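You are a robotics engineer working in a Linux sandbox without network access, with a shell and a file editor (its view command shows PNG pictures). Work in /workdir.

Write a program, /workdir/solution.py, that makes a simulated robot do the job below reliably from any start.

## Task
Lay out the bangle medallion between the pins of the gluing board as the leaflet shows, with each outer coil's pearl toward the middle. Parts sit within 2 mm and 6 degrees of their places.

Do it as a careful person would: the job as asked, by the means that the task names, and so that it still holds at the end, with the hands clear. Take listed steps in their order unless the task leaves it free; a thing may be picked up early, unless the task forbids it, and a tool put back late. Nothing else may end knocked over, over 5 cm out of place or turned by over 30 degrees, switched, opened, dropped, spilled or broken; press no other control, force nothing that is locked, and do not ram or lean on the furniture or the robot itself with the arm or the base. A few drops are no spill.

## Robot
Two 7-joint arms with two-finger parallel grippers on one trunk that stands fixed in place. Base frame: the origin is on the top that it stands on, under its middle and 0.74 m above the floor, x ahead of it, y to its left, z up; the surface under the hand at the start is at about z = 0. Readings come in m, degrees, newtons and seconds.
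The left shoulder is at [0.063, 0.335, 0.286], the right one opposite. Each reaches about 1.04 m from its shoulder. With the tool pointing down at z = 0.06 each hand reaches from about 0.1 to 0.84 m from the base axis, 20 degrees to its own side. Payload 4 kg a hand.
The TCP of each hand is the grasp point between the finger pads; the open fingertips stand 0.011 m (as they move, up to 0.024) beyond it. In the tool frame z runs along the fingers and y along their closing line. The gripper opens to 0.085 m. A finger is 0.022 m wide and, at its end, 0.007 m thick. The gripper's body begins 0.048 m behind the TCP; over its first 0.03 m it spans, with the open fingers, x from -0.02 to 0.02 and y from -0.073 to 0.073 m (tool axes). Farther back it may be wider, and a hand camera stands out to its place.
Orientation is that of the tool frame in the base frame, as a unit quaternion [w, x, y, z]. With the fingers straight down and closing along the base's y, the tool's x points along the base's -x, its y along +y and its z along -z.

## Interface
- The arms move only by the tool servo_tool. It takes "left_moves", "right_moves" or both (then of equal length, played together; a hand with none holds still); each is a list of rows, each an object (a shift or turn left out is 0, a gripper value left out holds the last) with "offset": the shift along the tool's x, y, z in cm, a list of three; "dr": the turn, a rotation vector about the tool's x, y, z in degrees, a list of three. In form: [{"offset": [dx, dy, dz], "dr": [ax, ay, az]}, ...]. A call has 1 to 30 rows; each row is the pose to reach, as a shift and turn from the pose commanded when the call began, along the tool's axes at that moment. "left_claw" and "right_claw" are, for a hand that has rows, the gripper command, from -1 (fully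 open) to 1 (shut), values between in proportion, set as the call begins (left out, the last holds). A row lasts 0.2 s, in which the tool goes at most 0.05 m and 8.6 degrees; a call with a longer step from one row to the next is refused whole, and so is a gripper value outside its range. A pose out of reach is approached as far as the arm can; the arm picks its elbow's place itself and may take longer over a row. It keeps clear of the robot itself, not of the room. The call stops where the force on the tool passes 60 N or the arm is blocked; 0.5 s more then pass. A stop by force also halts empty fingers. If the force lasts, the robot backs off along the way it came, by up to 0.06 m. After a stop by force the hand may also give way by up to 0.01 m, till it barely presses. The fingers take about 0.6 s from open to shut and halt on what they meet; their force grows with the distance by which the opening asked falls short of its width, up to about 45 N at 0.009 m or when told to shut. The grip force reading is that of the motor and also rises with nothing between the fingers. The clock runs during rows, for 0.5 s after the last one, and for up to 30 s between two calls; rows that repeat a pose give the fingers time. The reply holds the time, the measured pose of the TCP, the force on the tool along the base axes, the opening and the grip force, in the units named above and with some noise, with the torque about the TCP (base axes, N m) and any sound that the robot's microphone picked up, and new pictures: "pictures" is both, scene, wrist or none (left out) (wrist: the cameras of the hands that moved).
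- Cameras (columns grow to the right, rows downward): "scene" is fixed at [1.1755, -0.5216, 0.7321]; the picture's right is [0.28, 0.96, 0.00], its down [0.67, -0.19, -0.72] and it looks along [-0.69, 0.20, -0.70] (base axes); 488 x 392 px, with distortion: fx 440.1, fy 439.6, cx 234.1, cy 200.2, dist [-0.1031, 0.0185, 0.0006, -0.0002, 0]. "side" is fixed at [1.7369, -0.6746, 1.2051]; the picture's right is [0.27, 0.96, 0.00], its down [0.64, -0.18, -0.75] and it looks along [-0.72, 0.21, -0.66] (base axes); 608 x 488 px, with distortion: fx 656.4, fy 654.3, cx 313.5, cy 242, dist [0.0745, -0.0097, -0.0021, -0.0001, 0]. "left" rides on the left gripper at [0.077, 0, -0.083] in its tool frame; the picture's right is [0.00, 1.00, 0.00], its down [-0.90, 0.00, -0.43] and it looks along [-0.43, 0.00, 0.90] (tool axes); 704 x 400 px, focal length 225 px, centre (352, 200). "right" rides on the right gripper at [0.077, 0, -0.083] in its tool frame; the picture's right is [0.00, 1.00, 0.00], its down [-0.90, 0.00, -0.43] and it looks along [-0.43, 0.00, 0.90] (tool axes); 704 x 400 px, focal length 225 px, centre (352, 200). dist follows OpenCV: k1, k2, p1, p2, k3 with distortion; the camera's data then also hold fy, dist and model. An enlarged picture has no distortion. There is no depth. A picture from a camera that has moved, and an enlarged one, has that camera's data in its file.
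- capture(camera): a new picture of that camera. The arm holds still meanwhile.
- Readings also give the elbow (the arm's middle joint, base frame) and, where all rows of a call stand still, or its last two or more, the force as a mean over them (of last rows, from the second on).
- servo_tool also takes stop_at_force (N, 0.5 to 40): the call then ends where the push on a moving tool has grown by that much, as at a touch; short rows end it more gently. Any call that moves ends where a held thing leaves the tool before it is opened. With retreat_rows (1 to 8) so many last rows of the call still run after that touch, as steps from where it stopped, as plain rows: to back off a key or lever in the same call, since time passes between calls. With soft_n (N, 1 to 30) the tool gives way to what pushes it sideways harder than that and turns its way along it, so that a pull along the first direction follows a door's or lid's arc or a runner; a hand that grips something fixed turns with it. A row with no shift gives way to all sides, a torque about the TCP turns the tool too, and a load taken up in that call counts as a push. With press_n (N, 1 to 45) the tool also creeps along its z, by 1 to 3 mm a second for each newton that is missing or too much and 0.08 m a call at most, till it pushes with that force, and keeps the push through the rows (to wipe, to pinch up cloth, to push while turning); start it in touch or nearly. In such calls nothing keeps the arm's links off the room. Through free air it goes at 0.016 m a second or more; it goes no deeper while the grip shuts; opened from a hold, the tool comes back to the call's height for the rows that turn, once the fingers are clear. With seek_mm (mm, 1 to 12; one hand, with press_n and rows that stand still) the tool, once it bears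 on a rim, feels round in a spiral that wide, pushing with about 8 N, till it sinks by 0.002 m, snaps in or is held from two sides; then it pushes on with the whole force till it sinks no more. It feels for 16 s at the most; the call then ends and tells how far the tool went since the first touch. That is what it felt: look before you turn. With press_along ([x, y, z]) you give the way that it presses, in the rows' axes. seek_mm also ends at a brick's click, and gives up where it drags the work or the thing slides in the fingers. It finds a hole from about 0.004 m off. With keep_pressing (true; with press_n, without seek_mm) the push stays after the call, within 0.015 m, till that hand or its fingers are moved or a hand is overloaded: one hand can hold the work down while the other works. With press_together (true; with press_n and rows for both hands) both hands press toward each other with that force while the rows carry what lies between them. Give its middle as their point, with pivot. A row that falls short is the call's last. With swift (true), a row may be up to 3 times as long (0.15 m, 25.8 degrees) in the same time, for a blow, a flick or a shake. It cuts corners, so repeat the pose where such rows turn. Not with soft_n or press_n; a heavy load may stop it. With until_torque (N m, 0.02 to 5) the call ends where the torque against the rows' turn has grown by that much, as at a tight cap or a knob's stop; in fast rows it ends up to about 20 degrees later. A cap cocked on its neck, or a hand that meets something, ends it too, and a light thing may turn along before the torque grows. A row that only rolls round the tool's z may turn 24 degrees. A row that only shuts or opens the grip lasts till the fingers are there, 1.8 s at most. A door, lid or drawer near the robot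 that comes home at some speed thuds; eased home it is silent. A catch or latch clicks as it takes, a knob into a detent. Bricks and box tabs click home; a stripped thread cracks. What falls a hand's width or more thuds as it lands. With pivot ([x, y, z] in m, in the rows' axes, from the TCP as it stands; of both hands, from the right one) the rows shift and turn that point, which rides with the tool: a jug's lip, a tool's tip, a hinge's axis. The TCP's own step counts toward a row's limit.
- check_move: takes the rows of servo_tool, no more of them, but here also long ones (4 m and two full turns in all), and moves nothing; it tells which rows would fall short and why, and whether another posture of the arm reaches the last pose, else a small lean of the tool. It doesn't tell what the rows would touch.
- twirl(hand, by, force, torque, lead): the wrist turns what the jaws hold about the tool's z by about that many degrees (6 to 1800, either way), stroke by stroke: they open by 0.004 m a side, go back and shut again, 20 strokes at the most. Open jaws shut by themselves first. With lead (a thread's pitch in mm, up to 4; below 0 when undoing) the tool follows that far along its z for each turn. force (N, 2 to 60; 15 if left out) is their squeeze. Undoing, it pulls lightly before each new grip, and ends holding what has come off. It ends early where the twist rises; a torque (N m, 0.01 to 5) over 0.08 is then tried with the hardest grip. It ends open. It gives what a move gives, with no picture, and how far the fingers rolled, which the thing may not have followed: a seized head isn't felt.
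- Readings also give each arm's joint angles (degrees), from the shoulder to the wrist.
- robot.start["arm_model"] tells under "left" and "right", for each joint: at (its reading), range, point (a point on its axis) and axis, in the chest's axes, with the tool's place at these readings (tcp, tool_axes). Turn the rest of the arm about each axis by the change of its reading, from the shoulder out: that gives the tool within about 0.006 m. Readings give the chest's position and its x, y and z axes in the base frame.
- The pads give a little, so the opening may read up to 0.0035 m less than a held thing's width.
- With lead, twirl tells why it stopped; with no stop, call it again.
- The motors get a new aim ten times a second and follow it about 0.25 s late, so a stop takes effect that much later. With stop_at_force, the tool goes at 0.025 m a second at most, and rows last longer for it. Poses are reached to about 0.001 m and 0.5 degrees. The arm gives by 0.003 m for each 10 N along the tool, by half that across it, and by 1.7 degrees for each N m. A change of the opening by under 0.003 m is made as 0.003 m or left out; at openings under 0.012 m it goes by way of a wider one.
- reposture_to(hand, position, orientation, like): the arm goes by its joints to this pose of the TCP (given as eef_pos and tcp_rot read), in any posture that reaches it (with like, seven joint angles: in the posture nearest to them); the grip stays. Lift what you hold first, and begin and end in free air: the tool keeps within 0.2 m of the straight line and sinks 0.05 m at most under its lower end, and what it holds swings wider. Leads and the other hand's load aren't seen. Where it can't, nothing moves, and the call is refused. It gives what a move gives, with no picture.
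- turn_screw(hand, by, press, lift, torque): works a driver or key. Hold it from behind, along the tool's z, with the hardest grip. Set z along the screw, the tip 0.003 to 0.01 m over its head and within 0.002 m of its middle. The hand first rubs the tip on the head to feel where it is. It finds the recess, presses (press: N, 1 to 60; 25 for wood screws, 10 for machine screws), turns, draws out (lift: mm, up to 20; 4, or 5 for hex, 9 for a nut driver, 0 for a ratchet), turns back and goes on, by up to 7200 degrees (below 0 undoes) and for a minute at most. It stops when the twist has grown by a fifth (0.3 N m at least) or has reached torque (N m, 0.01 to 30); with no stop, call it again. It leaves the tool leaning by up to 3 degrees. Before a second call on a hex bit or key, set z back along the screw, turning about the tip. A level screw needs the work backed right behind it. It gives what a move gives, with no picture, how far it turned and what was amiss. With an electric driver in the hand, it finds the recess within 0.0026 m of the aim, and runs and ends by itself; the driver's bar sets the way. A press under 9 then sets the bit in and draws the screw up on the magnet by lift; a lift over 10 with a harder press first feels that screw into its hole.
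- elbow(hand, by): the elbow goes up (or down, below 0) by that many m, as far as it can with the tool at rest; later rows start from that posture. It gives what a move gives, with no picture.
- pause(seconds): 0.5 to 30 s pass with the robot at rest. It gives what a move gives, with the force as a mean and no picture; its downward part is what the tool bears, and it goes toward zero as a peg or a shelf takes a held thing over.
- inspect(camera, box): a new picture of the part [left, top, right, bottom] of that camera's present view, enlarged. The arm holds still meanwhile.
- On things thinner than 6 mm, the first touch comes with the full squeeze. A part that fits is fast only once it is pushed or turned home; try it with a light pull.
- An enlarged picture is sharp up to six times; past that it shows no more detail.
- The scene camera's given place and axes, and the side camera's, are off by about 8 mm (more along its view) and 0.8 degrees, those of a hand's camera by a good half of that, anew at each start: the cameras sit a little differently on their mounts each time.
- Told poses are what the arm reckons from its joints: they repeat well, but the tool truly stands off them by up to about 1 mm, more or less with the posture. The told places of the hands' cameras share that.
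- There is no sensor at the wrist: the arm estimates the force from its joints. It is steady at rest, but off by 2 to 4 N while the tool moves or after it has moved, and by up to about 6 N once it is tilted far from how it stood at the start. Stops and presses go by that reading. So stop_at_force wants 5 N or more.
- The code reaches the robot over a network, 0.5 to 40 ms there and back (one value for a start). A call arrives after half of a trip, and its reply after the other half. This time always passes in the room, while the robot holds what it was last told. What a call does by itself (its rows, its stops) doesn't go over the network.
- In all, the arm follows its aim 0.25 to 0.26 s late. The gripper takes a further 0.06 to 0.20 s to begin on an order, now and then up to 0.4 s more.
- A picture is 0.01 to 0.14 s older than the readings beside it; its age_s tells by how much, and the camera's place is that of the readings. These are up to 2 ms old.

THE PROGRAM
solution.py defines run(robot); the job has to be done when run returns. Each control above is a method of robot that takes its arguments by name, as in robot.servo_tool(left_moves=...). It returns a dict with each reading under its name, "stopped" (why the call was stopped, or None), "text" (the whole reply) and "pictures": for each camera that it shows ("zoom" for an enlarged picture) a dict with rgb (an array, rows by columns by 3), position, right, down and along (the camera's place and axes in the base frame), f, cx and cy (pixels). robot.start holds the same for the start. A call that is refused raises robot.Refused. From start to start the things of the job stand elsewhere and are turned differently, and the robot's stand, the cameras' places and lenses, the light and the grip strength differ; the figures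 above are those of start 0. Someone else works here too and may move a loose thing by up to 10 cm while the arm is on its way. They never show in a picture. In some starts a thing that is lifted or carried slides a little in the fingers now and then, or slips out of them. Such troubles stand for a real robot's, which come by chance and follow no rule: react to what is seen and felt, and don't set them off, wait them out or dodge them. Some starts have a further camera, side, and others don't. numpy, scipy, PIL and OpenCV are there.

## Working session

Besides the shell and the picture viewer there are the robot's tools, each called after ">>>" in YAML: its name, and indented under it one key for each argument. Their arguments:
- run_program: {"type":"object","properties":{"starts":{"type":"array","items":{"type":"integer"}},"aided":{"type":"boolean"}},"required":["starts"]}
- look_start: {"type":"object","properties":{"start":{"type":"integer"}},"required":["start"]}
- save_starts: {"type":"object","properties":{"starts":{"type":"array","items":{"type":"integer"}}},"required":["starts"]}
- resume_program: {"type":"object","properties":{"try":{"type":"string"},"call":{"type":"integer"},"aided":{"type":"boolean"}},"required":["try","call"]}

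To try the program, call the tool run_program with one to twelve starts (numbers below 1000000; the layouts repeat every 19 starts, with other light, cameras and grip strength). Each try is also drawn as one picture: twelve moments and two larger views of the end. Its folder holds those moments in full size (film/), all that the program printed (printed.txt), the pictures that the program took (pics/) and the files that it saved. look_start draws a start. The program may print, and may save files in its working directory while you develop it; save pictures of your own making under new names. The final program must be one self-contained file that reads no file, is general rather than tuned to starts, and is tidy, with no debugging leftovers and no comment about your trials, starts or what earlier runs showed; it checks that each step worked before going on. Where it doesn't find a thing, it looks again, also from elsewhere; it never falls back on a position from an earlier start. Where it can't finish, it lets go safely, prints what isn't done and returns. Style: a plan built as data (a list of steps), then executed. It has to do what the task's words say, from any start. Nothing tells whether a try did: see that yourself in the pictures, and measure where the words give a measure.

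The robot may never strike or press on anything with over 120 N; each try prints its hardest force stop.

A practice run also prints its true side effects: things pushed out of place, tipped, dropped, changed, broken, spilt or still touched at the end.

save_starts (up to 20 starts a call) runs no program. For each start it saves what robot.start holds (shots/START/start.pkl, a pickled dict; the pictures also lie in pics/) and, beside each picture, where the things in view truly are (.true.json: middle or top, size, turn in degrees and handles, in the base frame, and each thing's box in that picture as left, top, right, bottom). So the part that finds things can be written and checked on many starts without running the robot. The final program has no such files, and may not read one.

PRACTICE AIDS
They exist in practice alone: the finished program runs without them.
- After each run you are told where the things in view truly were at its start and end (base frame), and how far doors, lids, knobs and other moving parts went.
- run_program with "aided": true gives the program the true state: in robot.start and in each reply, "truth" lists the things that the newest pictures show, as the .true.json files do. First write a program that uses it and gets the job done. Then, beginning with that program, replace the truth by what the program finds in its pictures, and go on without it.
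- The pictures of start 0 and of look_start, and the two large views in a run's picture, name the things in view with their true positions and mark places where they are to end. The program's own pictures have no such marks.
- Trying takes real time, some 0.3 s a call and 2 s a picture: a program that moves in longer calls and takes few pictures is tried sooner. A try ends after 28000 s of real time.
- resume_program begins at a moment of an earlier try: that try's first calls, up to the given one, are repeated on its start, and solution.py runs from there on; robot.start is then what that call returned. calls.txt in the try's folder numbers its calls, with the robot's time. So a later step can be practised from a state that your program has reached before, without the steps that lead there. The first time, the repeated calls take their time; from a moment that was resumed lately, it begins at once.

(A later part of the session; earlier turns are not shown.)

```bash
cd /workdir; cat src/80_job.py
```

```text
# ---------------------------------------------------------------- the work

class Job:
    def __init__(self, robot):
        self.robot = robot
        self.arm = self.board = self.leaflet = None
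        self.rests, self.stands, self.loose, self.mistaken = [], [], [], []
        self.laid, self.doubtful = [], set()    # steps; the doubtful ones lie only near their seats
        self.held = None    # a Part whose frame is given in the tool's
        self.grips = []     # the tool poses at which the present step has taken hold so far

    # ------------------------------------------------------------ getting ready

    def prepare(self):
        """Find the board, give the work to the nearer arm, calibrate its camera and survey the table."""
        pictures = self.robot.start["pictures"].values()
        guesses = sorted((spot_board(View(picture), (400, 0), 900, 2.0) for picture in pictures), key=lambda g: -g[0])
        arms = [Arm(self.robot, side) for side in ("left", "right")]
        for _, self.board in guesses:
            self.arm, idle = sorted(arms, key=lambda arm: length(arm.shoulder - origin(self.board)))
            try:
                idle.park()
                self.arm.lift(LOOK_HEIGHT)
                self.arm.move(tool_pose([*origin(self.board)[:2], LOOK_HEIGHT], self.outward() + 90))
                self.seek_board()
                self.calibrate()
                return self.survey()
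            except Setback as setback:
                print(f"Getting ready: {setback}.")
        raise Setback("the work can't be made out")

    def outward(self):
        return bearing(origin(self.board) - self.arm.shoulder)

    def seek_board(self):
        """Find the board roughly. With parts on it its two ends look alike, and then the lesser turn counts."""
        for twist in (90, 270):
            self.travel(self.arm.viewpoint(origin(self.board), 330, self.outward() + twist, ahead=12), opening=WIDEST)
            score, board = spot_board(self.arm.look(), origin(self.board), 300, 1.0)
            if score > (0.3 if self.laid else 0.55):
                reverse = self.laid and abs(yaw_of(inverse(self.board) @ board)) > 90
                self.board = board @ about(Z, 180 if reverse else 0)
                return
        raise Setback("the gluing board isn't in sight")

    def look_over_board(self):
        """Measure the board's place from above, seeking it first if it has been moved."""
        for _ in range(2):
            found = refit_board(self.look_down_at(self.board, 125), self.board, self.taken())
            if found.share > 0.5:
                self.board = level(origin(found.frame), yaw_of(found.frame))
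                return
            self.seek_board()
        raise Setback("the board's marks can't be made out")

    def calibrate(self):
        """Look at the board from all round to learn how the camera sits on the hand."""
        arm, sightings = self.arm, []
        for twist, tilt in ((90, 0), (135, -25), (180, 0), (225, 20), (270, 0)):
            arm.move(arm.viewpoint(origin(self.board), 200, self.outward() + twist, tilt, 10))
            view = arm.look(origin(self.board), 85)
            found = refit_board(view, self.board)
            if found.count > 120:
                sightings.append((view.told, inverse(view.camera) @ found.frame))
                arm.mount, self.board = solve_mount(sightings)
                colour = np.nanmedian(view.colours(apply(found.frame, lattice(*[np.arange(-20, 21, 4)] * 2, [0]))[None])[0], 0)
                arm.cast = arm.cast + colour - colour.mean() - CREAM
        if len(sightings) < 4:
            raise Setback("the board's marks can't be made out")

    def survey(self):
        """Map the leaflet, the holders and the loose parts from above the board."""
        arm, middle, views, points = self.arm, origin(self.board) * [1, 1, 0], [], []
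        arm.move(raised(arm.tool, 30), pace=15, opening=WIDEST)
        for twist, shifts in ((270, (-1, 1)), (90, (1, -1))):
            heading, pair = self.outward() + twist, []
            for shift in shifts:
                aside = shift * toward(self.outward())
                self.travel(arm.viewpoint(middle + 50 * aside, 400, heading))
                pair.append(arm.look())
                views.append(arm.look(middle + 200 * aside + 130 * toward(heading), 210))
            points.append(stereo_points(*pair))
        if self.leaflet is None:
            points = np.vstack(points)
            self.leaflet = find_leaflet(points[length(points[:, :2] - middle[:2]) < WORK_HALF + 100])
        self.take_stock(views)

    def take_stock(self, views):
        self.loose = [part for part in self.loose if part.traced]
        screen = self.relief(0)
        for kind in dict.fromkeys(step.kind for step in PLAN):
            missing = (sum(step.kind is kind and step not in self.laid for step in PLAN)
                       - sum(part.kind is kind for part in self.loose))
            finds = [(score + 0.15 * (height == BOARD_HEIGHT), frame, view)
                     for view in views for height in kind.levels if missing > 0
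                     for score, frame in spot(view, kind, level([*origin(self.board)[:2], height]), WORK_HALF, 1.25)]
            for _, frame, view in sorted(finds, key=lambda find: -find[0]):
                sight = np.linspace(origin(frame) + 25 * Z, origin(view.camera), 40)
                if (missing and self.may_lie(frame) and self.is_new(kind, frame, 12) and screen.gap(np.eye(4), sight) > 0
                        and all(other.kind is not kind or apart(other.frame, frame) > 10 for other in self.mistaken)):
                    missing -= 1
                    self.note(Part(kind, frame), view)

    def taken(self):
        """Where the parts lie, in the board's frame."""
        return [step.seat for step in self.laid] + [inverse(self.board) @ part.frame for part in self.loose]

    def may_lie(self, frame):
        """Whether a frame has the board's height just where it is over the board."""
        local = origin(inverse(self.board) @ frame)
        return (np.abs(local[:2]) < BOARD_HALF).all() == (origin(frame)[2] > BOARD_HEIGHT - 1)

    def is_new(self, kind, frame, doubt):
        """Whether a part there would be none of those known."""
        loose = [part.frame for part in self.loose if part.kind is kind]
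        laid = [self.board @ step.seat for step in self.laid if step.kind is kind or (step.kind, kind) == (CENTRE, COIL)]
        return (all(apart(frame, other) > 0.7 * kind.radius + 12 for other in loose)
                and all(apart(frame, other) > doubt or origin(frame - other)[2] > 2 for other in laid))

    def note(self, part, view):
        """Enter a loose part, and the holder that it lies on."""
        self.loose.append(part)
        if part.kind is PEARL and abs(origin(part.frame)[2] - STAND_HEIGHT) < 2:
            self.stands = [level([*origin(part.frame)[:2], 0])]
        rest = find_rest(view, part.frame) if part.kind is BANGLE else None
        if rest is not None:
            self.rests = [other for other in self.rests if apart(other, rest) > 40] + [rest]

    def relief(self, margin, without=None):
        relief = Relief(origin(self.board), margin)
        relief.add_block(self.board, BOARD_HALF, 0)
        relief.add_post(pose(self.arm.shoulder), 55, 0)
        for x, y, radius, height in PINS:
            relief.add_post(self.board @ pose((x, y, 0)), radius, height)
        for stand in self.stands:
            relief.add_post(stand, 14, STAND_HEIGHT)
        for rest in self.rests:
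            relief.add_block(rest, (60, 25), 7)
            for side in (-1, 1):
                relief.add_block(rest @ pose(17 * side * Y), (60, 3), REST_HEIGHT)
        for part in self.loose + [Part(step.kind, self.board @ step.seat) for step in self.laid]:
            for radius, height in part.kind.body if part is not without else ():
                relief.add_post(part.frame, radius, height)
        if self.leaflet is not None:
            relief.add_leaflet(*self.leaflet)
        return relief

    # ------------------------------------------------------------ moving about

    def travel(self, goal, **options):
        """Move through free air, by way of another pose if something stands in the straight way."""
        arm, start, relief = self.arm, self.arm.tool, self.relief(2)
        widths = (arm.opening, options.get("opening", arm.opening))
        skin = hand_skin(min(widths), max(widths))
        if self.held:
            skin = np.vstack([skin, apply(self.held.frame, circle(self.held.kind.radius, 16).points)])
        room = min(6, relief.gap(start, skin) - 1, relief.gap(goal, skin) - 1)

        def clear(first, second):
            poses = arm.path(first, second, 10)
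            return arm.spans(poses[:-1]).all() and relief.gap(poses, skin).min() > room

        pace = 25 if self.held else 40
        if not clear(start, goal):
            straight = arm.path(start, goal, 10)
            shifts = pose(lattice(*[np.arange(-150, 151, 50)] * 2, (0, 25, 70, 150)))
            stops = np.concatenate([shifts @ end for end in (start, straight[len(straight) // 2], goal)])
            detours = length(origin(stops - start)) + length(origin(stops - goal)) + origin(stops)[:, 2]
            usable = arm.spans(stops) & (relief.gap(stops, skin) > room)
            stop = next((stop for stop in stops[usable][np.argsort(detours[usable])]
                         if clear(start, stop) and clear(stop, goal)), None)
            if stop is None:
                raise Setback("there is no clear way")
            arm.move(stop, pace)
        arm.move(goal, pace, **options)

    def look_down_at(self, frame, radius):
        """A close picture from as nearly above as the arm and the room allow."""
        arm = self.arm
        heading, tilt, distance = lattice(np.arange(0, 360, 10), np.arange(-50, 21, 10), (165, 200, 250, 320)).T
        tools = arm.viewpoint(origin(frame), distance, heading, tilt, np.clip(-tilt, 3, 30))
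        cost = arm.strain(tools) + distance / 25 + np.abs(arm.twist_of(tools) - arm.twist_of(arm.tool)) / 60
        cost[self.relief(4).gap(tools, hand_skin(30, WIDEST)) < 15] = np.inf
        if np.isinf(cost.min()):
            raise Setback("there is no place to look from")
        self.travel(tools[cost.argmin()], opening=WIDEST)
        return arm.look(origin(frame), radius)

    def hover(self, tool):
        """The pose straight above at which the hand and its load pass over the work."""
        lowest = apply(tool, hand_skin(0, 0))[:, 2].min()
        if self.held:
            lowest = min(lowest, origin(tool @ self.held.frame)[2])
        return raised(tool, max(CARRY_HEIGHT - lowest, 12))

    # ------------------------------------------------------------ choosing poses

    def releases(self, step, held, reliefs):
        """The tool poses that leave a part held like this on its seat, and their costs."""
        seats = self.board @ step.seat @ about(Z, np.arange(0, 360, 360 if step.keyed else 7.5))
        tools = seats @ inverse(held)
        skin = hand_skin(step.kind.width, step.kind.width + RELEASE_ROOM)
        drop, wary_drop = (np.maximum(1.0 - relief.gap(tools, skin), 0.4) for relief in reliefs)
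        tools = raised(tools, drop)
        cost = self.arm.strain(tools) + (drop + 0.2 * wary_drop) * (2 if step.keyed else 0.2)
        return tools, np.where(drop < LONGEST_DROP, cost, np.inf)

    def grips_on(self, part):
        """The tool poses that could take the part, were it alone, and their costs."""
        arm, kind = self.arm, part.kind
        heading, tilt, aside, depth = lattice(
            np.arange(0, 360, 5), np.arange(-55, 46, 5), (-1, -0.8, 0, 0.8, 1), (0.75, 1, 1.4, 1.8)).T
        cost = 3 * aside ** 2 + 8 * np.abs(depth - 1) + np.maximum(tilt, 0) / 3
        aside, depth = aside * (PAD_HALF - 0.8 * kind.bite), depth * kind.bite
        contact = np.column_stack([aside, 0 * tilt, fingertip(kind.width) - depth])
        tools = tool_pose(origin(part.frame @ pose(kind.waist * Z)), heading, tilt) @ pose(-contact)
        cost += arm.strain(tools) + np.abs(arm.twist_of(tools) - arm.twist_of(arm.tool)) / 120
        cost += 60 * np.abs(tools[:, :3, 1] @ part.frame[:3, 2])
        for earlier in self.grips:
            cost += 8 * (apart(tools, earlier) < 30) * (np.abs(wrapped(heading - heading_of(earlier))) < 20)
        sunk = depth * np.cos(np.radians(tilt)) + (PAD_HALF * np.sign(tilt) - aside) * np.sin(np.radians(tilt))
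        usable = np.isfinite(cost + arm.strain(raised(tools, 40))) & (kind.waist - sunk >= kind.lowest)
        return tools[usable], cost[usable]

    def choose_grip(self, step, part):
        """The tool pose and the opening that take the part best, given what stands about it and where it has to go."""
        tools, plain_cost = self.grips_on(part)
        close, near, wide = (self.relief(margin, part) for margin in MARGINS)
        least, best, width = np.inf, None, part.kind.width
        for room, surcharge in APPROACHES:
            cost, skin = plain_cost + surcharge, hand_skin(width, width + room)
            for batch in np.array_split(np.argsort(cost), len(cost) // 100 + 1):
                if not len(batch) or cost[batch[0]] >= least:
                    break
                for relief, penalty in ((close, np.inf), (near, 5), (wide, 3)):
                    cost[batch] += np.where(relief.gap(tools[batch], skin) < 0.5, penalty, 0)
                for index in batch[cost[batch] < least]:
                    held = inverse(tools[index]) @ part.frame
                    total = cost[index] + self.releases(step, held, (close, near))[1].min()
                    if total < least:
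                        least, best = total, (tools[index], width + room)
        if best is None:
            raise Setback("the fingers can't get at it")
        return best

    def choose_release(self, step):
        tools, cost = self.releases(step, self.held.frame, [self.relief(margin) for margin in MARGINS[:2]])
        cost = cost + np.abs(self.arm.twist_of(tools) - self.arm.twist_of(self.arm.tool)) / 60
        if np.isinf(cost.min()):
            raise Setback("it can't be set down as it is held")
        return tools[cost.argmin()]

    # ------------------------------------------------------------ one step

    def make_out(self, view, kind, near, doubt):
        """A loose part of this kind near a frame, at whatever height and lean it lies; or None."""
        guesses = [level([*origin(near)[:2], height]) for height in kind.levels]
        guesses = [near] + [guess for guess in guesses if self.may_lie(guess)]
        if kind is COIL:
            guesses += list(guesses[-1] @ TUMBLES)
        best = None
        for guess in guesses:
            found = locate(view, kind, guess, doubt)
            if found and self.is_new(kind, found.frame, 3) and (best is None or found.count > best.count):
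                best = found
                if best.share > 0.93:
                    break
        return best and Part(kind, best.frame, traced=True)

    def find(self, step):
        """The loose part nearest to the step's seat, seen from close by."""
        kind = step.kind
        for surveys in range(4):
            if surveys:
                self.survey()
            hints = [part for part in self.loose if part.kind is kind]
            hints.sort(key=lambda part: (not part.traced, apart(part.frame, self.board @ step.seat)))
            for hint in hints[:None if surveys else 1]:
                view = self.look_down_at(hint.frame, kind.radius + 22)
                self.loose.remove(hint)
                part = self.make_out(view, kind, hint.frame, 14)
                if part:
                    self.note(part, view)
                    return part
                if surveys:
                    self.mistaken.append(hint)
        self.mistaken = []
        raise Setback(f"no loose {kind.name} is in sight")

    def behold(self, kind, frame):
        """The part at about that frame, seen from where the hand is; or None."""
        return locate(self.arm.look(origin(frame @ pose(kind.waist * Z)), kind.radius + 8), kind, frame)

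    def pick(self, step, part):
        arm, kind = self.arm, part.kind
        for _ in range(3):
            (grip, opening), planned = self.choose_grip(step, part), part.frame
            try:
                self.travel(self.hover(grip), opening=opening)
            except Setback:
                self.grips.append(grip)
                raise
            found = self.behold(kind, planned)
            if not found:
                raise Setback("it is no longer where it was")
            part.frame = grounded(kind, steadied(found.frame, planned))
            if length(origin(part.frame - planned)) < 2.5 and length(turn_of(inverse(planned) @ part.frame)) < 5:
                break
        self.grips.append(pose(origin(part.frame - planned)) @ grip)
        if not arm.lower(self.grips[-1]):
            raise Setback("the fingers met something")
        arm.set_opening(kind.width - kind.squeeze)
        if not arm.holds:
            raise Setback("the fingers closed on nothing")
        self.held = Part(kind, inverse(arm.tool) @ part.frame)
        self.loose.remove(part)
        arm.move(self.hover(arm.aim), pace=10)

    def check_hold(self):
        """See how the part sits in the fingers now."""
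        frame = self.arm.tool @ self.held.frame
        found = self.behold(self.held.kind, frame) if self.arm.holds else None
        if not found:
            raise Setback("it isn't to be seen in the fingers")
        self.held.frame = inverse(self.arm.tool) @ steadied(found.frame, frame)

    def check_board(self, step):
        """Measure the board's place about a seat anew, in this posture of the arm."""
        view = self.arm.look(apply(self.board, [0.7 * origin(step.seat)])[0], 85)
        curves = board_curves(view, self.board, self.taken())
        found = fit([view], curves, self.board, (1.5, 0.7, 0.15, 0.7), (2.5, 1.5, 1, 0.7))
        if found.share < 0.3:
            raise Setback("the board isn't where it was")
        self.board = level(origin(found.frame), yaw_of(found.frame))

    def place(self, step):
        arm = self.arm
        self.travel(self.hover(self.choose_release(step)))
        self.check_board(step)
        for _ in range(5):
            self.check_hold()
            goal = self.choose_release(step)
            height, turn = origin(arm.tool - goal)[2], length(turn_of(inverse(goal) @ arm.tool))
            if height < 1.5 and apart(arm.tool, goal) < 1.5 and turn < 2 and arm.settle(goal):
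                break
            if height < 7:
                arm.move(raised(arm.aim, 10 - height), pace=10)
            arm.move(raised(goal, 10), pace=10)
            arm.settle(raised(goal, 10))
            if not arm.lower(goal):
                arm.move(raised(arm.tool, 8), pace=10)
        else:
            raise Setback("it doesn't go down between the pins")
        return self.let_go(self.board @ step.seat)

    def let_go(self, landing):
        """Open the fingers and lift them; gives the part, which counts as loose at its landing place."""
        part = Part(self.held.kind, landing, traced=True)
        self.arm.set_opening(part.kind.width + RELEASE_ROOM)
        self.held = None
        self.loose.append(part)
        self.arm.move(self.hover(self.arm.aim), pace=8)
        return part

    def free_bangle(self, step):
        """Push a bangle that leans on a pin or a coil toward its low side, from within, so that it falls into place."""
        arm, opening = self.arm, 34.0
        self.travel(tool_pose(origin(self.board) + 65 * Z, self.outward() + 180), opening=opening)
        self.check_board(step)
        seat = self.board @ step.seat
        found = self.behold(BANGLE, raised(seat, 2))
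        if not found:
            raise Setback("it is no longer where it was")
        downhill = bearing(origin(seat - found.frame) + 25 * found.frame[:3, 2])
        slack = np.sqrt(BANGLE_BORE ** 2 - (arm.opening / 2 + 7) ** 2) - PAD_HALF
        height = max(origin(found.frame)[2] - 3, origin(self.board)[2] + 3) + fingertip(arm.opening)
        middles = tool_pose([*origin(seat)[:2], height], downhill + np.array([0, 180]))
        inside, pushed = (pose((slack + beyond) * toward(downhill)) @ middles[arm.strain(middles).argmin()]
                          for beyond in (-4.5, 1.8))
        self.travel(self.hover(inside))
        if arm.lower(inside):
            arm.follow(arm.path(arm.aim, pushed, 2), stop_at_force=8)
            arm.move(inside, pace=3)
        arm.move(self.hover(arm.aim), pace=8)

    def attempt(self, step, limits):
        """One try at a step; gives the part and whether it is then seen on its seat."""
        part = self.find(step)
        close = apart(part.frame, self.board @ step.seat) < 4
        if close:
            self.check_board(step)
            if seated(step, self.board, part.frame, *limits):
                return part, True
        if close and step.kind is BANGLE:
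            self.free_bangle(step)
        else:
            self.pick(step, part)
            part = self.place(step)
        self.check_board(step)
        found = self.behold(step.kind, self.board @ step.seat)
        return part, bool(found) and seated(step, self.board, found.frame, *limits)

    def recover(self):
        """Get the hand up and empty after a setback."""
        arm, held = self.arm, self.held
        if held and not arm.holds:
            self.held = None
            below = level(origin(arm.tool @ held.frame) * [1, 1, 0])
            self.loose.append(Part(held.kind, raised(below, 0 if self.may_lie(below) else BOARD_HEIGHT), traced=True))
        arm.move(self.hover(arm.aim), pace=10)
        if self.held:
            self.travel(self.hover(self.grips[-1]))
            arm.lower(raised(self.grips[-1], 0.5))
            self.let_go(arm.tool @ held.frame)

    def work(self, step, strict):
        """Carry out a step, with the closer limits for so many tries; after a setback, take stock and start afresh."""
        self.grips, setbacks, shaken = [], 0, False
        for attempt in range(ATTEMPTS):
            try:
                if shaken:
                    self.recover()
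                    self.look_over_board()
                if shaken and setbacks > 1:
                    self.survey()
                shaken = False
                part, done = self.attempt(step, (step.play, 3.5) if attempt < strict else TOLERANCE)
                if done:
                    return self.enter(step, part)
                print(f"{step.name}: it doesn't lie on its seat yet.")
            except (Setback, self.robot.Refused) as setback:
                print(f"{step.name}: {setback}.")
                setbacks, shaken = setbacks + 1, True
        self.recover()
        part = self.find(step)
        if not seated(step, self.board, part.frame, 4.5, 12):
            raise Setback(f"the {step.name} can't be laid")
        self.enter(step, part)
        self.doubtful.add(step)

    def enter(self, step, part):
        self.loose.remove(part)
        self.laid.append(step)
        self.doubtful.discard(step)

    def review(self):
        """Look over the finished work; what isn't seen on its seat counts as loose again."""
        self.look_over_board()
        for step in PLAN:
            if not step.covered and step not in self.doubtful:
                found = self.behold(step.kind, self.board @ step.seat)
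                if not (found and seated(step, self.board, found.frame, *TOLERANCE)):
                    self.laid.remove(step)
                    self.loose.append(Part(step.kind, self.board @ step.seat, traced=True))

    def retire(self):
        """Let go of what is held and take the hand clear of the work."""
        try:
            self.recover()
            self.travel(tool_pose([*origin(self.board)[:2], 200], self.outward() + 180), opening=WIDEST)
        except (Setback, self.robot.Refused) as setback:
            print(f"The hand can't be taken clear: {setback}.")


def steadied(frame, earlier):
    """A part's new frame, its turn averaged with the earlier one where the change is within what pictures can tell."""
    turn = yaw_of(inverse(earlier) @ frame)
    return frame @ about(Z, -turn / 2) if abs(turn) < 4.5 else frame


def grounded(kind, frame):
    """A part's frame, brought halfway to the height that it must have if it lies flat at one of its levels."""
    misses = origin(frame)[2] - np.array(kind.levels)
    miss = misses[np.abs(misses).argmin()]
    return raised(frame, -0.5 * miss) if abs(miss) < 2 and lean_of(frame) < 3 else frame


def seated(step, board, frame, play, turn):
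    """Whether a part lies on its seat, within that play and that turn. Heights are told less surely."""
    miss = inverse(board @ step.seat) @ frame
    x, y, z = origin(miss)
    return (length([x, y, max(abs(z) - 0.7, 0)]) < play
            and max(lean_of(miss), abs(yaw_of(miss)) * step.keyed) < turn)


def run(robot):
    job = Job(robot)
    try:
        job.prepare()
        for step in PLAN:
            job.work(step, strict=3)
        for _ in range(2):
            job.review()
            faults = [step for step in PLAN if step not in job.laid]
            for step in faults:
                job.work(step, strict=0)
            if not faults:
                break
    except (Setback, robot.Refused) as setback:
        print(f"Stopping: {setback}.")
    job.retire()
    left = [step.name for step in PLAN if step not in job.laid or step in job.doubtful]
    print(f"Not done, or not seen to be: {', '.join(left)}." if left else "The medallion is laid out.")
```

```bash
cd /workdir; cat dev/hook.py; cat dev/tr.sh; cat dev/env.py; cat dev/show.py; ls; ls tries 2>/dev/null | tail -20
```

```text
# ---- development hooks (not part of the final program)
import pickle as _pickle, time as _time, sys as _sys, traceback as _tb
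_LOG=[]; _TXT=[]; _J=[None]; _STEP=['']; _TRUTH=[None]; _QUIET=[0]; _SETTLE=[]
_NAMES={'centre piece':'pink centre piece','coil':'pearl coil','bangle':'thin bangle','pearl':'loose pearl','hanging ring':'hanging ring','pompom':'tight pompom'}
class _Proxy:
    def __init__(s,r): s._r=r; s.n=0
    def __getattr__(s,k):
        f=getattr(s._r,k)
        if k in ('servo_tool','inspect','capture'):
            def g(**kw):
                s.n+=1; r=f(**kw)
                if k!='servo_tool': _TRUTH[0]=r.get('truth')
                return r
            return g
        return f
def _say(*a): _TXT.append(' '.join(str(x) for x in a))
def _six(T): return np.r_[origin(T),turn_of(T)].round(2)
def _hd(a,T): return 'p%s h%.0f tw%.0f lean%.0f wr%.0f'%(origin(T).round(1),wrapped(heading_of(T)),a.twist_of(T),lean_of(T),length(a.wrist_of(T)))
def _things():
    t=_TRUTH[0]
    return (t.get('things',[]) if isinstance(t,dict) else t) or []
def _vs(kind,fr):
    c=[t for t in _things() if t['name']==_NAMES[kind.name] or (kind is PEARL and 'pearl' in t['name'] and 'coil' not in t['name'] and 'stand' not in t['name'])]
    if not c: return ''
    t=min(c,key=lambda t:length(1000*np.array(t['centre'])-origin(fr)))
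    return 'TRUTH d%s z%.0f'%((origin(fr)[:2]-1000*np.array(t['centre'][:2])).round(1),origin(fr)[2]-1000*t['foot_top_z'][0])+(' dyaw %.1f'%wrapped(yaw_of(fr)-180-t['yaw']) if kind is COIL else '')+(' tilt %s'%t['tilt'] if t['tilt'] else '')
_look=Arm.look
def _logged(self,centre=None,radius=0.0):
    v=_look(self,centre,radius); f=_sys._getframe(1); j=_J[0]
    if f.f_code.co_name=='behold': f=f.f_back
    v.index=len(_LOG)
    _LOG.append(dict(tag=f.f_code.co_name,step=_STEP[0],told=v.told,focal=v.focal,middle=v.middle,mount=v.mount,cast=self.cast,png=cv2.imencode('.jpg',v.rgb,[1,90])[1],tool=self.tool,opening=self.opening,centre=centre,side=self.side,time=self.reply['time'],q=self.reading('joint angles'),board=j and j.board,fits=[],held=j and j.held and j.held.frame,truth=_things()))
    _say('  view',v.index,f.f_code.co_name,'c%d t%.0f'%(self.robot.n,self.reply['time']),_hd(self,self.tool),'q',self.reading('joint angles').round().astype(int),'F',self.reading('wrist_force'),'op %.1f/%.0f'%(self.opening,self.reading('gripper_force')))
    return v
Arm.look=_logged
_locate=locate
def locate(view,kind,guess,*a,**k):
    r=_locate(view,kind,guess,*a,**k)
    _LOG[view.index]['fits'].append(dict(kind=kind.name,guess=guess,frame=r and r.frame,share=r and r.share))
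    if r or not _QUIET[0]: _say('    locate',kind.name,*(('at',origin(r.frame).round(1),'yaw %.1f lean %.1f'%(yaw_of(r.frame),lean_of(r.frame)),'moved',origin(r.frame-guess).round(1),'%.1f'%wrapped(yaw_of(r.frame)-yaw_of(guess)),'share %.2f/%d'%(r.share,r.count),_vs(kind,r.frame)) if r else ('NONE',)))
    return r
_fit=fit
def fit(*a):
    r=_fit(*a)
    if _sys._getframe(1).f_code.co_name=='check_board': _say('    board',origin(r.frame).round(2),'%.2f'%yaw_of(r.frame),'share %.2f/%d'%(r.share,r.count))
    return r
_refit=refit_board
def refit_board(*a):
    r=_refit(*a); _say('    refit',origin(r.frame).round(2),'%.2f'%yaw_of(r.frame),'share %.2f/%d'%(r.share,r.count)); return r
def _wrap(cls,name,after,quiet=0):
    f=getattr(cls,name)
    def g(self,*a,**k):
        t=_time.process_time(); _QUIET[0]+=quiet
        try: r=f(self,*a,**k)
        except Setback as e: _say('!!',name,e); raise
        finally: _QUIET[0]-=quiet
        after(self,r,a,_time.process_time()-t); return r
    g.__name__=name; setattr(cls,name,g)
_wrap(Job,'choose_grip',lambda j,r,a,t:_say('  grip',_hd(j.arm,r[0]),'op',r[1],'held',origin(inverse(r[0])@a[1].frame).round(1),'cpu %.1f'%t))
_wrap(Job,'make_out',lambda j,r,a,t:_say('    made out',r and _six(r.frame),'cpu %.1f'%t),1)
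_wrap(Job,'check_hold',lambda j,r,a,t:_say('    held',origin(j.held.frame).round(1)))
_wrap(Job,'calibrate',lambda j,r,a,t:_say('mount',_six(j.arm.mount),'board',origin(j.board).round(2),'%.2f'%yaw_of(j.board),'cast',j.arm.cast))
_wrap(Job,'survey',lambda j,r,a,t:_say('survey cpu %.1f'%t,' '.join('%s(%d,%d,%d)'%(p.kind.name[:2],*origin(p.frame).round()) for p in j.loose),'leaflet',j.leaflet and (_six(j.leaflet[0]).round().tolist(),round(j.leaflet[1])),'rests',len(j.rests)))
_wrap(Job,'recover',lambda j,r,a,t:_say('  recovered'))
_wrap(Job,'pick',lambda j,r,a,t:_say('    picked op %.1f/%.0f'%(j.arm.opening,j.arm.reading('gripper_force')),origin(j.held.frame).round(1)))
_wrap(Job,'place',lambda j,r,a,t:None)
_wrap(Job,'find',lambda j,r,a,t:None)
_wrap(Arm,'lower',lambda m,r,a,t:_say('    lower',r,'err',origin(m.tool-a[0]).round(1),'F',m.reading('wrist_force')))
_follow=Arm.follow
def _fl(self,poses,opening=None,**o):
    before=self.tool; r=_follow(self,poses,opening,**o)
    _SETTLE.append((before,poses[-1],self.tool,len(poses),_sys._getframe(2).f_code.co_name,self.reading('joint angles')))
    if not r: _say('    STOPPED',self.reply['stopped'],_hd(self,self.tool),'goal',_hd(self,poses[-1]),'q',self.reading('joint angles').round(),'F',self.reading('wrist_force'))
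    return r
Arm.follow=_fl
_seated=seated
def seated(step,board,frame,*al):
    r=_seated(step,board,frame,*al); m=inverse(board@step.seat)@frame; _say('  seated',step.name,r,origin(m).round(1),'lean %.1f'%lean_of(m),'yaw %.1f'%yaw_of(m) if step.keyed else ''); return r
_work=Job.work
def _l(self,step,strict):
    _STEP[0]=step.name; _say('==',step.name); return _work(self,step,strict)
Job.work=_l
_review=Job.review
def _r(self):
    _STEP[0]='review'; _say('== review'); return _review(self)
Job.review=_r
_init=Job.__init__
def _i(self,*a): _J[0]=self; _init(self,*a)
Job.__init__=_i
_run=run
def run(robot):
    np.set_printoptions(precision=2,suppress=True,linewidth=250)
    t=_time.time(); del _LOG[:],_TXT[:],_SETTLE[:]
    try: _run(_Proxy(robot))
    except Exception: _say(_tb.format_exc()); print(_tb.format_exc()[-600:])
    finally:
        _pickle.dump(_LOG,open('views.pkl','wb')); _pickle.dump(_SETTLE,open('moves.pkl','wb')); open('trace.txt','w').write('\n'.join(_TXT)+'\n'); print('real %.0f s, %d pictures'%(_time.time()-t,len(_LOG)))
#!/bin/bash
# tr.sh run: short trace
grep -v -E '^  view .*(survey|calibrate|seek_board|check_board)|refit|recovered|made out|^    held' /workdir/runs/$1/trace.txt | sed -E 's/ q \[[^]]*\]//; s/ +/ /g; s/\[ /[/g; s/ \]/]/g; s/locate [a-z ]* at/ L/; s/share //; s/TRUTH/T/; s/\. / /g; s/\.\]/]/g; s/look_down_at/down/; s/check_hold/hold/; s/ wr[0-9]+//' | cut -c1-${W:-170}
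import sys,time,pickle,json,glob
for _f in sorted(glob.glob('/workdir/src/*.py')): exec(compile(open(_f).read(),_f,'exec'))
from ut import load,sheet
np.set_printoptions(precision=2,suppress=True,linewidth=170)
def six(T): return np.r_[origin(T),turn_of(T)]
def overlay(view,curves,frame,col=(0,255,255),im=None):
    im=view.rgb.copy() if im is None else im
    for c in curves:
        P=apply(frame,c.points); P=P+c.swell*unit(np.cross(c.tangents@frame[:3,:3].T,origin(view.camera)-P))
        for u in view.pixels(P): cv2.circle(im,tuple(int(x) for x in np.rint(u*8)),8,col,-1,cv2.LINE_AA,3)
    return im
def views(run,only=None):
    d='/workdir/runs/'+run
    out=[]
    fs=sorted((f for f in glob.glob(d+'/pics/*.png') if not f.split('/')[-1].startswith('000')),key=lambda f:int(f.split('/')[-1].split('_')[0]))
    E=pickle.load(open(d+'/views.pkl','rb'))
    if len(fs)!=len(E): print('pics',len(fs),'views',len(E))
    for n,e in enumerate(E):
        if only and not only(n,e): out.append(None); continue
        t=e['told']; v=View(dict(rgb=cv2.imread(fs[n])[...,::-1] if len(fs)==len(E) else cv2.imdecode(e['png'],1),position=origin(t)/1000,right=t[:3,0],down=t[:3,1],along=t[:3,2],f=e['focal'][0],cx=e['middle'][0],cy=e['middle'][1]),e['mount'],e['cast'])
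        v.e=e; v.tag=e['tag']; out.append(v)
    return out
def truth(s):
    T={}
    for f in sorted(glob.glob(f'/workdir/shots/{s%19}/pics/*.true.json')):
        for t in json.load(open(f))['things']: T[(t['name'],tuple(t['centre']))]=t
    return [(t['name'],1000*np.array(t['centre']),t['yaw']) for t in T.values()]
from env import *
V=views(sys.argv[1],lambda n,e:n in [int(a.rstrip('o')) for a in sys.argv[2:]]); ims=[];lab=[]
K={k.name:k for k in (CENTRE,COIL,BANGLE,PEARL,RING,POMPOM)}
for a in sys.argv[2:]:
    i=int(a.rstrip('o')); v=V[i]; im=v.rgb
    if a.endswith('o'):
        fs=[f for f in v.e['fits'] if f['frame'] is not None]
        if fs: f=max(fs,key=lambda f:f['share']); im=overlay(v,K[f['kind']].curves,f['frame'])
        elif v.e['fits']: f=v.e['fits'][0]; im=overlay(v,K[f['kind']].curves,f['guess'],(255,0,0))
        else: im=overlay(v,board_curves(v,v.e['board'],[]),v.e['board'])
    ims.append(im); lab.append(f'{i} {v.tag}')
sheet(ims,'a.png',2,lab)
__pycache__
dev
pics
runs
shots
solution.py
src
start0
```

```bash
cd /workdir; grep -E '^==|picked|!!|STOPPED|lower False|held' runs/016_start3/trace.txt | cut -c1-200; echo; grep -E '^==|picked|!!|STOPPED|lower False' runs/016_start10/trace.txt | cut -c1-200
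```

```text
== centre piece
  grip p[ 460.8 -265.7   27.5] h115 tw105 lean0 wr413 op 42.5 held [ 0.  -0.  27.5] cpu 0.4
    picked op 29.6/5 [ 0.2  0.1 27.4]
    held [-0.2 -1.2 27.2]
    held [-0.1 -1.2 27. ]
== coil 1
  grip p[ 571.8 -567.8   29.4] h90 tw114 lean0 wr568 op 42.5 held [ 6.2  0.  29. ] cpu 0.3
    picked op 28.4/3 [ 5.8  0.2 29.2]
    held [ 6.   1.1 29.2]
    held [ 6.2  1.  29.4]
== coil 2
  grip p[ 611.2 -505.    29.9] h135 tw149 lean10 wr535 op 42.5 held [-9.4 -0.  28.8] cpu 0.8
!! pick the fingers closed on nothing
  grip p[ 594.5 -495.3   30.1] h135 tw149 lean10 wr517 op 42.5 held [-9.4 -0.  28.8] cpu 1.0
    picked op 28.4/4 [-9.7 -0.3 28.5]
!! check_hold it isn't to be seen in the fingers
!! place it isn't to be seen in the fingers
  grip p[ 595.6 -496.3   29.6] h135 tw150 lean5 wr541 op 42.5 held [-8.6 -0.  28.9] cpu 1.6
!! pick the fingers closed on nothing
  grip p[ 593.  -496.6   29.9] h115 tw127 lean10 wr528 op 42.5 held [-9.4 -0.  28.8] cpu 1.7
    picked op 29.9/6 [-9.6 -0.2 28.6]
    held [-9.8  1.1 28.7]
    held [-9.4  1.3 28.7]
== coil 3
  grip p[ 655.4 -472.    29.2] h125 tw136 lean5 wr596 op 42.5 held [-7.  -0.  28.9] cpu 0.7
    picked op 29.3/4 [-6.6  0.2 29. ]
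    held [-7.  -0.4 29.1]
    held [-7.  -0.2 28.9]
== coil 4
  grip p[ 688.3 -404.9   28.7] h130 tw136 lean0 wr637 op 42.5 held [-6.2 -0.  29. ] cpu 0.4
    picked op 29.6/5 [-6.6  0.2 28.7]
    held [-7.1  0.7 29.1]
    held [-7.   0.7 29. ]
== coil 5
  grip p[ 710.3 -482.6   28.4] h-155 tw219 lean5 wr651 op 42.5 held [ 5.5  0.  28.9] cpu 1.3
    picked op 29.6/5 [ 5.7  0.2 29.1]
    held [ 5.6 -0.6 28.7]
    held [ 5.3 -0.9 28.5]
== coil 6
  grip p[ 520.9 -618.4   28.8] h160 tw191 lean0 wr546 op 42.5 held [ 7.8  0.  29. ] cpu 0.9
    picked op 29.3/4 [ 8.   0.  28.5]
    held [ 7.4 -1.  28.8]
    held [ 7.4 -1.  28.6]
    held [ 8.1 -1.  28.3]
== coil 7
  grip p[ 682.7 -604.3   29.4] h-105 tw278 lean0 wr683 op 42.5 held [ 6.2  0.  29. ] cpu 0.9
    picked op 29.3/5 [ 6.   0.1 28.8]
    held [ 7.5 -0.2 28.6]
    held [ 7.2  0.2 28.8]
== coil 8
  grip p[ 660.7 -657.3   29.9] h105 tw130 lean10 wr651 op 42.5 held [-9.4  0.  28.8] cpu 1.8
!! pick the fingers closed on nothing
  grip p[ 648.5 -639.5   30.2] h135 tw162 lean0 wr667 op 42.5 held [ 6.2  0.  30. ] cpu 2.4
    picked op 28.7/5 [ 6.2  0.  30.3]
    held [ 4.7 -0.3 31. ]
    held [ 4.9  0.1 30.8]
== bangle 1
  grip p[ 316.1 -245.9   30.3] h-110 tw231 lean0 wr279 op 79.8 held [-0.  -0.  15.6] cpu 0.5
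    picked op 66.7/5 [-0.1 -0.3 15.4]
    held [ 0.6  1.  13.9]
    held [ 0.8  0.9 13.9]
== bangle 2
  grip p[ 250.2 -314.1   30.9] h-155 tw193 lean15 wr275 op 79.8 held [ 0.4  0.  16.3] cpu 0.3
    picked op 66.7/4 [ 0.3 -0.1 16.6]
    held [ 0.4  1.3 16.4]
    held [ 0.5  0.9 16. ]
== bangle 3
  grip p[ 384.6 -176.    30.9] h-125 tw209 lean0 wr368 op 79.8 held [-0.   0.  15.6] cpu 0.3
!! pick the fingers closed on nothing
  grip p[ 392.9 -201.1   30.4] h-30 tw319 lean20 wr436 op 79.8 held [-6.6  0.2 15.6] cpu 0.4
    picked op 64.1/0 [-8.2 -2.2 19.1]
!! check_hold it isn't to be seen in the fingers
!! place it isn't to be seen in the fingers
  grip p[ 401.8 -216.2   26.7] h135 tw116 lean0 wr368 op 79.8 held [-8.9  0.  15.5] cpu 0.3
    picked op 66.7/5 [-8.8 -0.1 15.5]
    held [-8.4 -0.9 14.8]
    held [-8.  -0.5 14.5]
== pearl
  grip p[ 414.4 -347.8   39.4] h130 tw132 lean0 wr363 op 21.8 held [-0.   0.  27.4] cpu 0.5
!! pick the fingers closed on nothing
  grip p[ 415.  -347.5   39.4] h150 tw152 lean0 wr364 op 21.8 held [ 0.  -0.  27.4] cpu 0.5
!! pick the fingers closed on nothing
  grip p[ 413.4 -347.8   39.4] h100 tw102 lean0 wr362 op 21.8 held [-0.  -0.  27.4] cpu 0.4
!! pick the fingers closed on nothing
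  grip p[ 415.  -347.5   39.4] h80 tw82 lean0 wr364 op 21.8 held [-0.   0.  27.4] cpu 0.5
!! pick the fingers closed on nothing
  grip p[ 413.2 -347.7   39.4] h170 tw172 lean0 wr362 op 21.8 held [-0.  -0.  27.4] cpu 0.4
  grip p[ 416.9 -347.8   39.4] h170 tw172 lean0 wr365 op 21.8 held [-0.  -0.  27.4] cpu 0.5
!! pick the fingers closed on nothing
  grip p[ 413.3 -347.2   39.4] h-170 tw192 lean0 wr362 op 21.8 held [-0.  -0.  27.4] cpu 0.4
  grip p[ 416.9 -346.9   39.4] h-170 tw192 lean0 wr365 op 21.8 held [-0.  -0.  27.4] cpu 0.4
!! pick the fingers closed on nothing
  grip p[ 413.5 -347.7   39.4] h-150 tw212 lean0 wr362 op 21.8 held [-0.   0.  27.4] cpu 0.4
  grip p[ 416.8 -346.4   39.4] h-150 tw212 lean0 wr365 op 21.8 held [-0.   0.  27.4] cpu 0.4
!! pick the fingers closed on nothing

== centre piece
    picked op 29.2/4 [-0.1 -0.3 27.4]
== coil 1
    picked op 28.3/4 [-6.5  0.3 30.1]
== coil 2
    STOPPED stopped in row 5 (right hand): the held thing left the tool; the commanded pose is now the measured one p[ 518.7 -606.9   77.1] h145 tw176 lean0 wr544 goal p[ 519.2 -606.9   76.9] h145 tw1
!! pick the arm stopped short (stopped in row 5 (right hand): the held thing left the tool; the commanded pose is now the measured one)
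    picked op 28.3/5 [-7.1  0.2 29.2]
== coil 3
    picked op 29.7/5 [-7.3 -0.2 29.5]
    STOPPED stopped in row 4 (right hand): the held thing left the tool; the commanded pose is now the measured one p[ 544.  -492.3   78.2] h147 tw164 lean6 wr491 goal p[ 533.7 -488.9   78. ] h145 tw1
!! place the arm stopped short (stopped in row 4 (right hand): the held thing left the tool; the commanded pose is now the measured one)
!! pick the fingers closed on nothing
    picked op 29.7/4 [-7.9 -0.1 28.8]
== coil 4
    picked op 28.3/3 [-9.6  0.2 28.9]
    STOPPED stopped in row 5 (right hand): the held thing left the tool; the commanded pose is now the measured one p[ 612.  -457.1   78.5] h159 tw170 lean10 wr523 goal p[ 542.9 -446.3   78.1] h-72 tw
!! place the arm stopped short (stopped in row 5 (right hand): the held thing left the tool; the commanded pose is now the measured one)
    picked op 29.2/5 [-7.2  0.5 29.4]
== coil 5
    picked op 29.2/5 [-6.3 -0.2 29.1]
== coil 6
    picked op 29.2/5 [-7.   0.1 29.3]
== coil 7
    picked op 29.2/5 [ 7.  -0.  29.2]
== coil 8
!! choose_grip the fingers can't get at it
!! pick the fingers can't get at it
!! choose_grip the fingers can't get at it
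!! pick the fingers can't get at it
!! choose_grip the fingers can't get at it
!! pick the fingers can't get at it
!! choose_grip the fingers can't get at it
!! pick the fingers can't get at it
!! choose_grip the fingers can't get at it
!! pick the fingers can't get at it
!! choose_grip the fingers can't get at it
!! pick the fingers can't get at it
!! choose_grip the fingers can't get at it
!! pick the fingers can't get at it
```

```bash
cd /workdir; for r in runs/01[0-9]_*; do echo $r $(grep picked $r/trace.txt | awk '{print $3}' | tr '\n' ' '); done
```

```text
runs/010_start0
runs/010_start10
runs/010_start3
runs/010_start5
runs/010_start6
runs/010_start9
runs/011_start1
runs/012_start1 29.6/19 29.2/18 29.6/18
runs/013_start1 29.6/16 29.2/18 28.3/19 28.3/19 28.3/16 29.2/19 29.6/18 28.8/18 30.0/18 29.2/18 28.3/17 29.6/18 30.0/19 66.8/18
runs/014_start1 29.6/18 28.8/18 29.6/18 28.8/16 29.6/18 29.6/18 29.2/19 29.6/18 30.0/17 28.8/19 29.2/18 28.8/19 66.8/17 66.8/18 66.8/19 8.8/19 46.8/16 38.4/6
runs/014_start5 28.8/17 29.2/17 28.8/16 28.3/17 29.2/17 28.8/17 28.8/17 28.8/17 28.8/18 66.7/17 66.7/17 66.7/17 8.7/31 47.6/17 39.1/11 38.0/8 28.8/17
runs/015_start0 28.9/18 29.6/17 29.3/17 28.5/18 29.3/17 28.9/17 28.9/17 29.3/17 29.3/18 28.9/18 66.7/18 66.7/16 66.7/16 66.7/16 9.0/31 47.2/16
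runs/015_start6 29.3/19 28.4/17 29.6/18 29.3/19 28.4/19 29.3/19 29.3/19 28.4/17 28.4/17 66.7/19 66.7/19 66.7/19 8.7/20 47.3/18 39.7/9
runs/015_start8 28.8/18 28.5/19 28.8/18 29.5/18 29.5/18 29.3/19 29.5/19 28.5/18 28.5/18 66.8/19 66.8/18 66.8/18 8.8/19 46.7/18 40.0/11
runs/015_start9 29.6/19 28.5/17 29.6/17 28.9/18 28.9/18 29.6/18 29.6/18 28.9/18 28.5/16 28.9/16 66.7/18 66.7/18 66.3/18 9.0/20 48.0/18 48.0/18
runs/016_start0 28.5/17 29.6/18 29.3/16 28.9/17 28.9/17 29.3/18 28.9/16 28.9/18 29.3/17 28.5/16 29.3/18 28.9/17 66.7/17 66.7/17
runs/016_start10 29.2/4 28.3/4 28.3/5 29.7/5 29.7/4 28.3/3 29.2/5 29.2/5 29.2/5 29.2/5
runs/016_start14 29.3/20 29.3/19 28.9/19 29.6/19 29.6/20 29.3/19 29.3/19 28.9/19 28.3/19 66.8/19 66.8/18 66.8/20 8.8/23 46.8/20 39.3/10
runs/016_start18 28.8/19 28.8/18 29.5/19 28.8/20 29.5/18 29.3/19 29.3/19 29.5/19 28.8/19 66.5/18 66.5/18 66.5/19 8.8/23 48.0/19 39.5/16
runs/016_start3 29.6/5 28.4/3 28.4/4 29.9/6 29.3/4 29.6/5 29.6/5 29.3/4 29.3/5 28.7/5 66.7/5 66.7/4 64.1/0 66.7/5
runs/016_start9 29.6/17 28.5/16 29.6/17 29.3/18 28.9/18 29.6/18 29.3/18 29.6/19 29.6/18 29.3/18 28.9/16 66.7/18 66.7/19 66.7/18 9.0/18 47.2/18 40.2/9grep: runs/010_start0/trace.txt: No such file or directory
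grep: runs/010_start10/trace.txt: No such file or directory
grep: runs/010_start3/trace.txt: No such file or directory
grep: runs/010_start5/trace.txt: No such file or directory
grep: runs/010_start6/trace.txt: No such file or directory
grep: runs/010_start9/trace.txt: No such file or directory
```

```bash
cd /workdir; ls runs/016_start3; sed -n 1,60p runs/016_start3/calls.txt | cut -c1-170; grep -n -m3 -B4 -A3 picked runs/016_start3/trace.txt | cut -c1-220 | head -12
```

```text
calls.txt
film
film.png
moves.pkl
pics
printed.txt
solution.py
trace.txt
views.pkl
1 3.2 s servo_tool
2 4.3 s servo_tool
3 6.8 s servo_tool
4 7.8 s servo_tool
5 7.8 s capture
6 9.9 s servo_tool
7 9.9 s inspect
8 12.4 s servo_tool
9 12.4 s inspect
10 15.0 s servo_tool
11 15.0 s inspect
12 17.6 s servo_tool
13 17.6 s inspect
14 20.2 s servo_tool
15 20.2 s inspect
16 21.4 s servo_tool
17 22.9 s servo_tool
18 22.9 s capture
19 22.9 s inspect
20 24.3 s servo_tool
21 24.3 s capture
22 24.3 s inspect
23 29.6 s servo_tool
24 29.6 s capture
25 29.6 s inspect
26 30.9 s servo_tool
27 30.9 s capture
28 30.9 s inspect
29 41.0 s servo_tool
30 41.0 s inspect
31 43.0 s servo_tool
32 43.0 s inspect
33 44.0 s servo_tool
34 45.5 s servo_tool
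35 51.6 s servo_tool
36 53.1 s servo_tool
37 55.3 s servo_tool
38 55.3 s inspect
39 55.3 s inspect
40 56.5 s servo_tool
41 57.2 s servo_tool
42 57.9 s servo_tool
43 58.6 s servo_tool
44 59.7 s servo_tool
45 59.7 s inspect
46 61.3 s servo_tool
47 62.6 s servo_tool
48 62.6 s inspect
49 62.7 s inspect
50 64.1 s servo_tool
51 64.1 s inspect
52 66.0 s servo_tool
53 66.0 s inspect
54 67.1 s servo_tool
55 68.4 s servo_tool
56 69.9 s servo_tool
57 71.4 s servo_tool
58 75.3 s servo_tool
59 75.3 s inspect
60 75.4 s inspect
26-  grip p[ 460.8 -265.7   27.5] h115 tw105 lean0 wr413 op 42.5 held [ 0.  -0.  27.5] cpu 0.4
27-  view 15 pick c32 t43 p[ 460.4 -266.    72.3] h115 tw105 lean0 wr421 q [ -14   38  -34  112   32   40 -104] F [-0.8 -0.4  0.6] op 42.3/0
28-    locate centre piece at [ 461.1 -265.7    0. ] yaw -0.0 lean 0.0 moved [ 0.3  0.1 -0. ] 0.0 share 1.00/120 TRUTH d[ 1.1 -0.7] z0
29-    lower True err [ 0.1  0.2 -0.2] F [-2.1  1.   0.2]
30:    picked op 29.6/5 [ 0.2  0.1 27.4]
31-  view 16 check_board c38 t55 p[ 498.3 -451.9   75.7] h92 tw107 lean0 wr469 q [-35  41 -30 102  27  45 -96] F [-0.9 -0.7 -1.1] op 29.6/5
32-    board [ 497.99 -451.83   17.64] -135.09 share 0.57/317
33-  view 17 check_hold c39 t55 p[ 498.3 -451.9   75.7] h92 tw107 lean0 wr469 q [-35  41 -30 102  27  45 -96] F [-0.9 -0.7 -1.1] op 29.6/5
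--
49-  grip p[ 571.8 -567.8   29.4] h90 tw114 lean0 wr568 op 42.5 held [ 6.2  0.  29. ] cpu 0.3
50-  view 22 pick c53 t66 p[ 571.6 -568.3   72.4] h90 tw115 lean0 wr574 q [-40  52 -29  78  26  57 -84] F [-1.1 -0.2 -1. ] op 42.3/0
51-    locate coil at [ 571.8 -574.5    0.3] yaw -87.7 lean 0.0 moved [ 0.  -0.4 -0.1] 0.7 share 1.00/124 TRUTH d[ 0.8 -0.5] z0 dyaw 1.3
```

```bash
cd /workdir; cat > solution.py <<'E'
import numpy as np
def run(robot):
    still=[{"offset":[0,0,0]}]*4
    def op(w,n=1):
        for _ in range(n):
            r=robot.servo_tool(right_moves=still,right_claw=float(np.clip(1-2*w/85,-1,1)))
            print(w,'->',round(1000*r['right_opening'],1),r['right_gripper_force'],r['right_wrist_force'],np.round(1000*np.array(r['right_eef_pos']),1))
    op(26.5,3)
    for w in (23.4,20,16,10,0): op(w)
    op(42); op(20,2); op(42)
    r=robot.servo_tool(right_moves=[{"offset":[0,0,-k]} for k in (1,2,3,4,5)])
    for w in (26.5,20,6,0,30,63,85): op(w)
E
```

```text
(no output)
```

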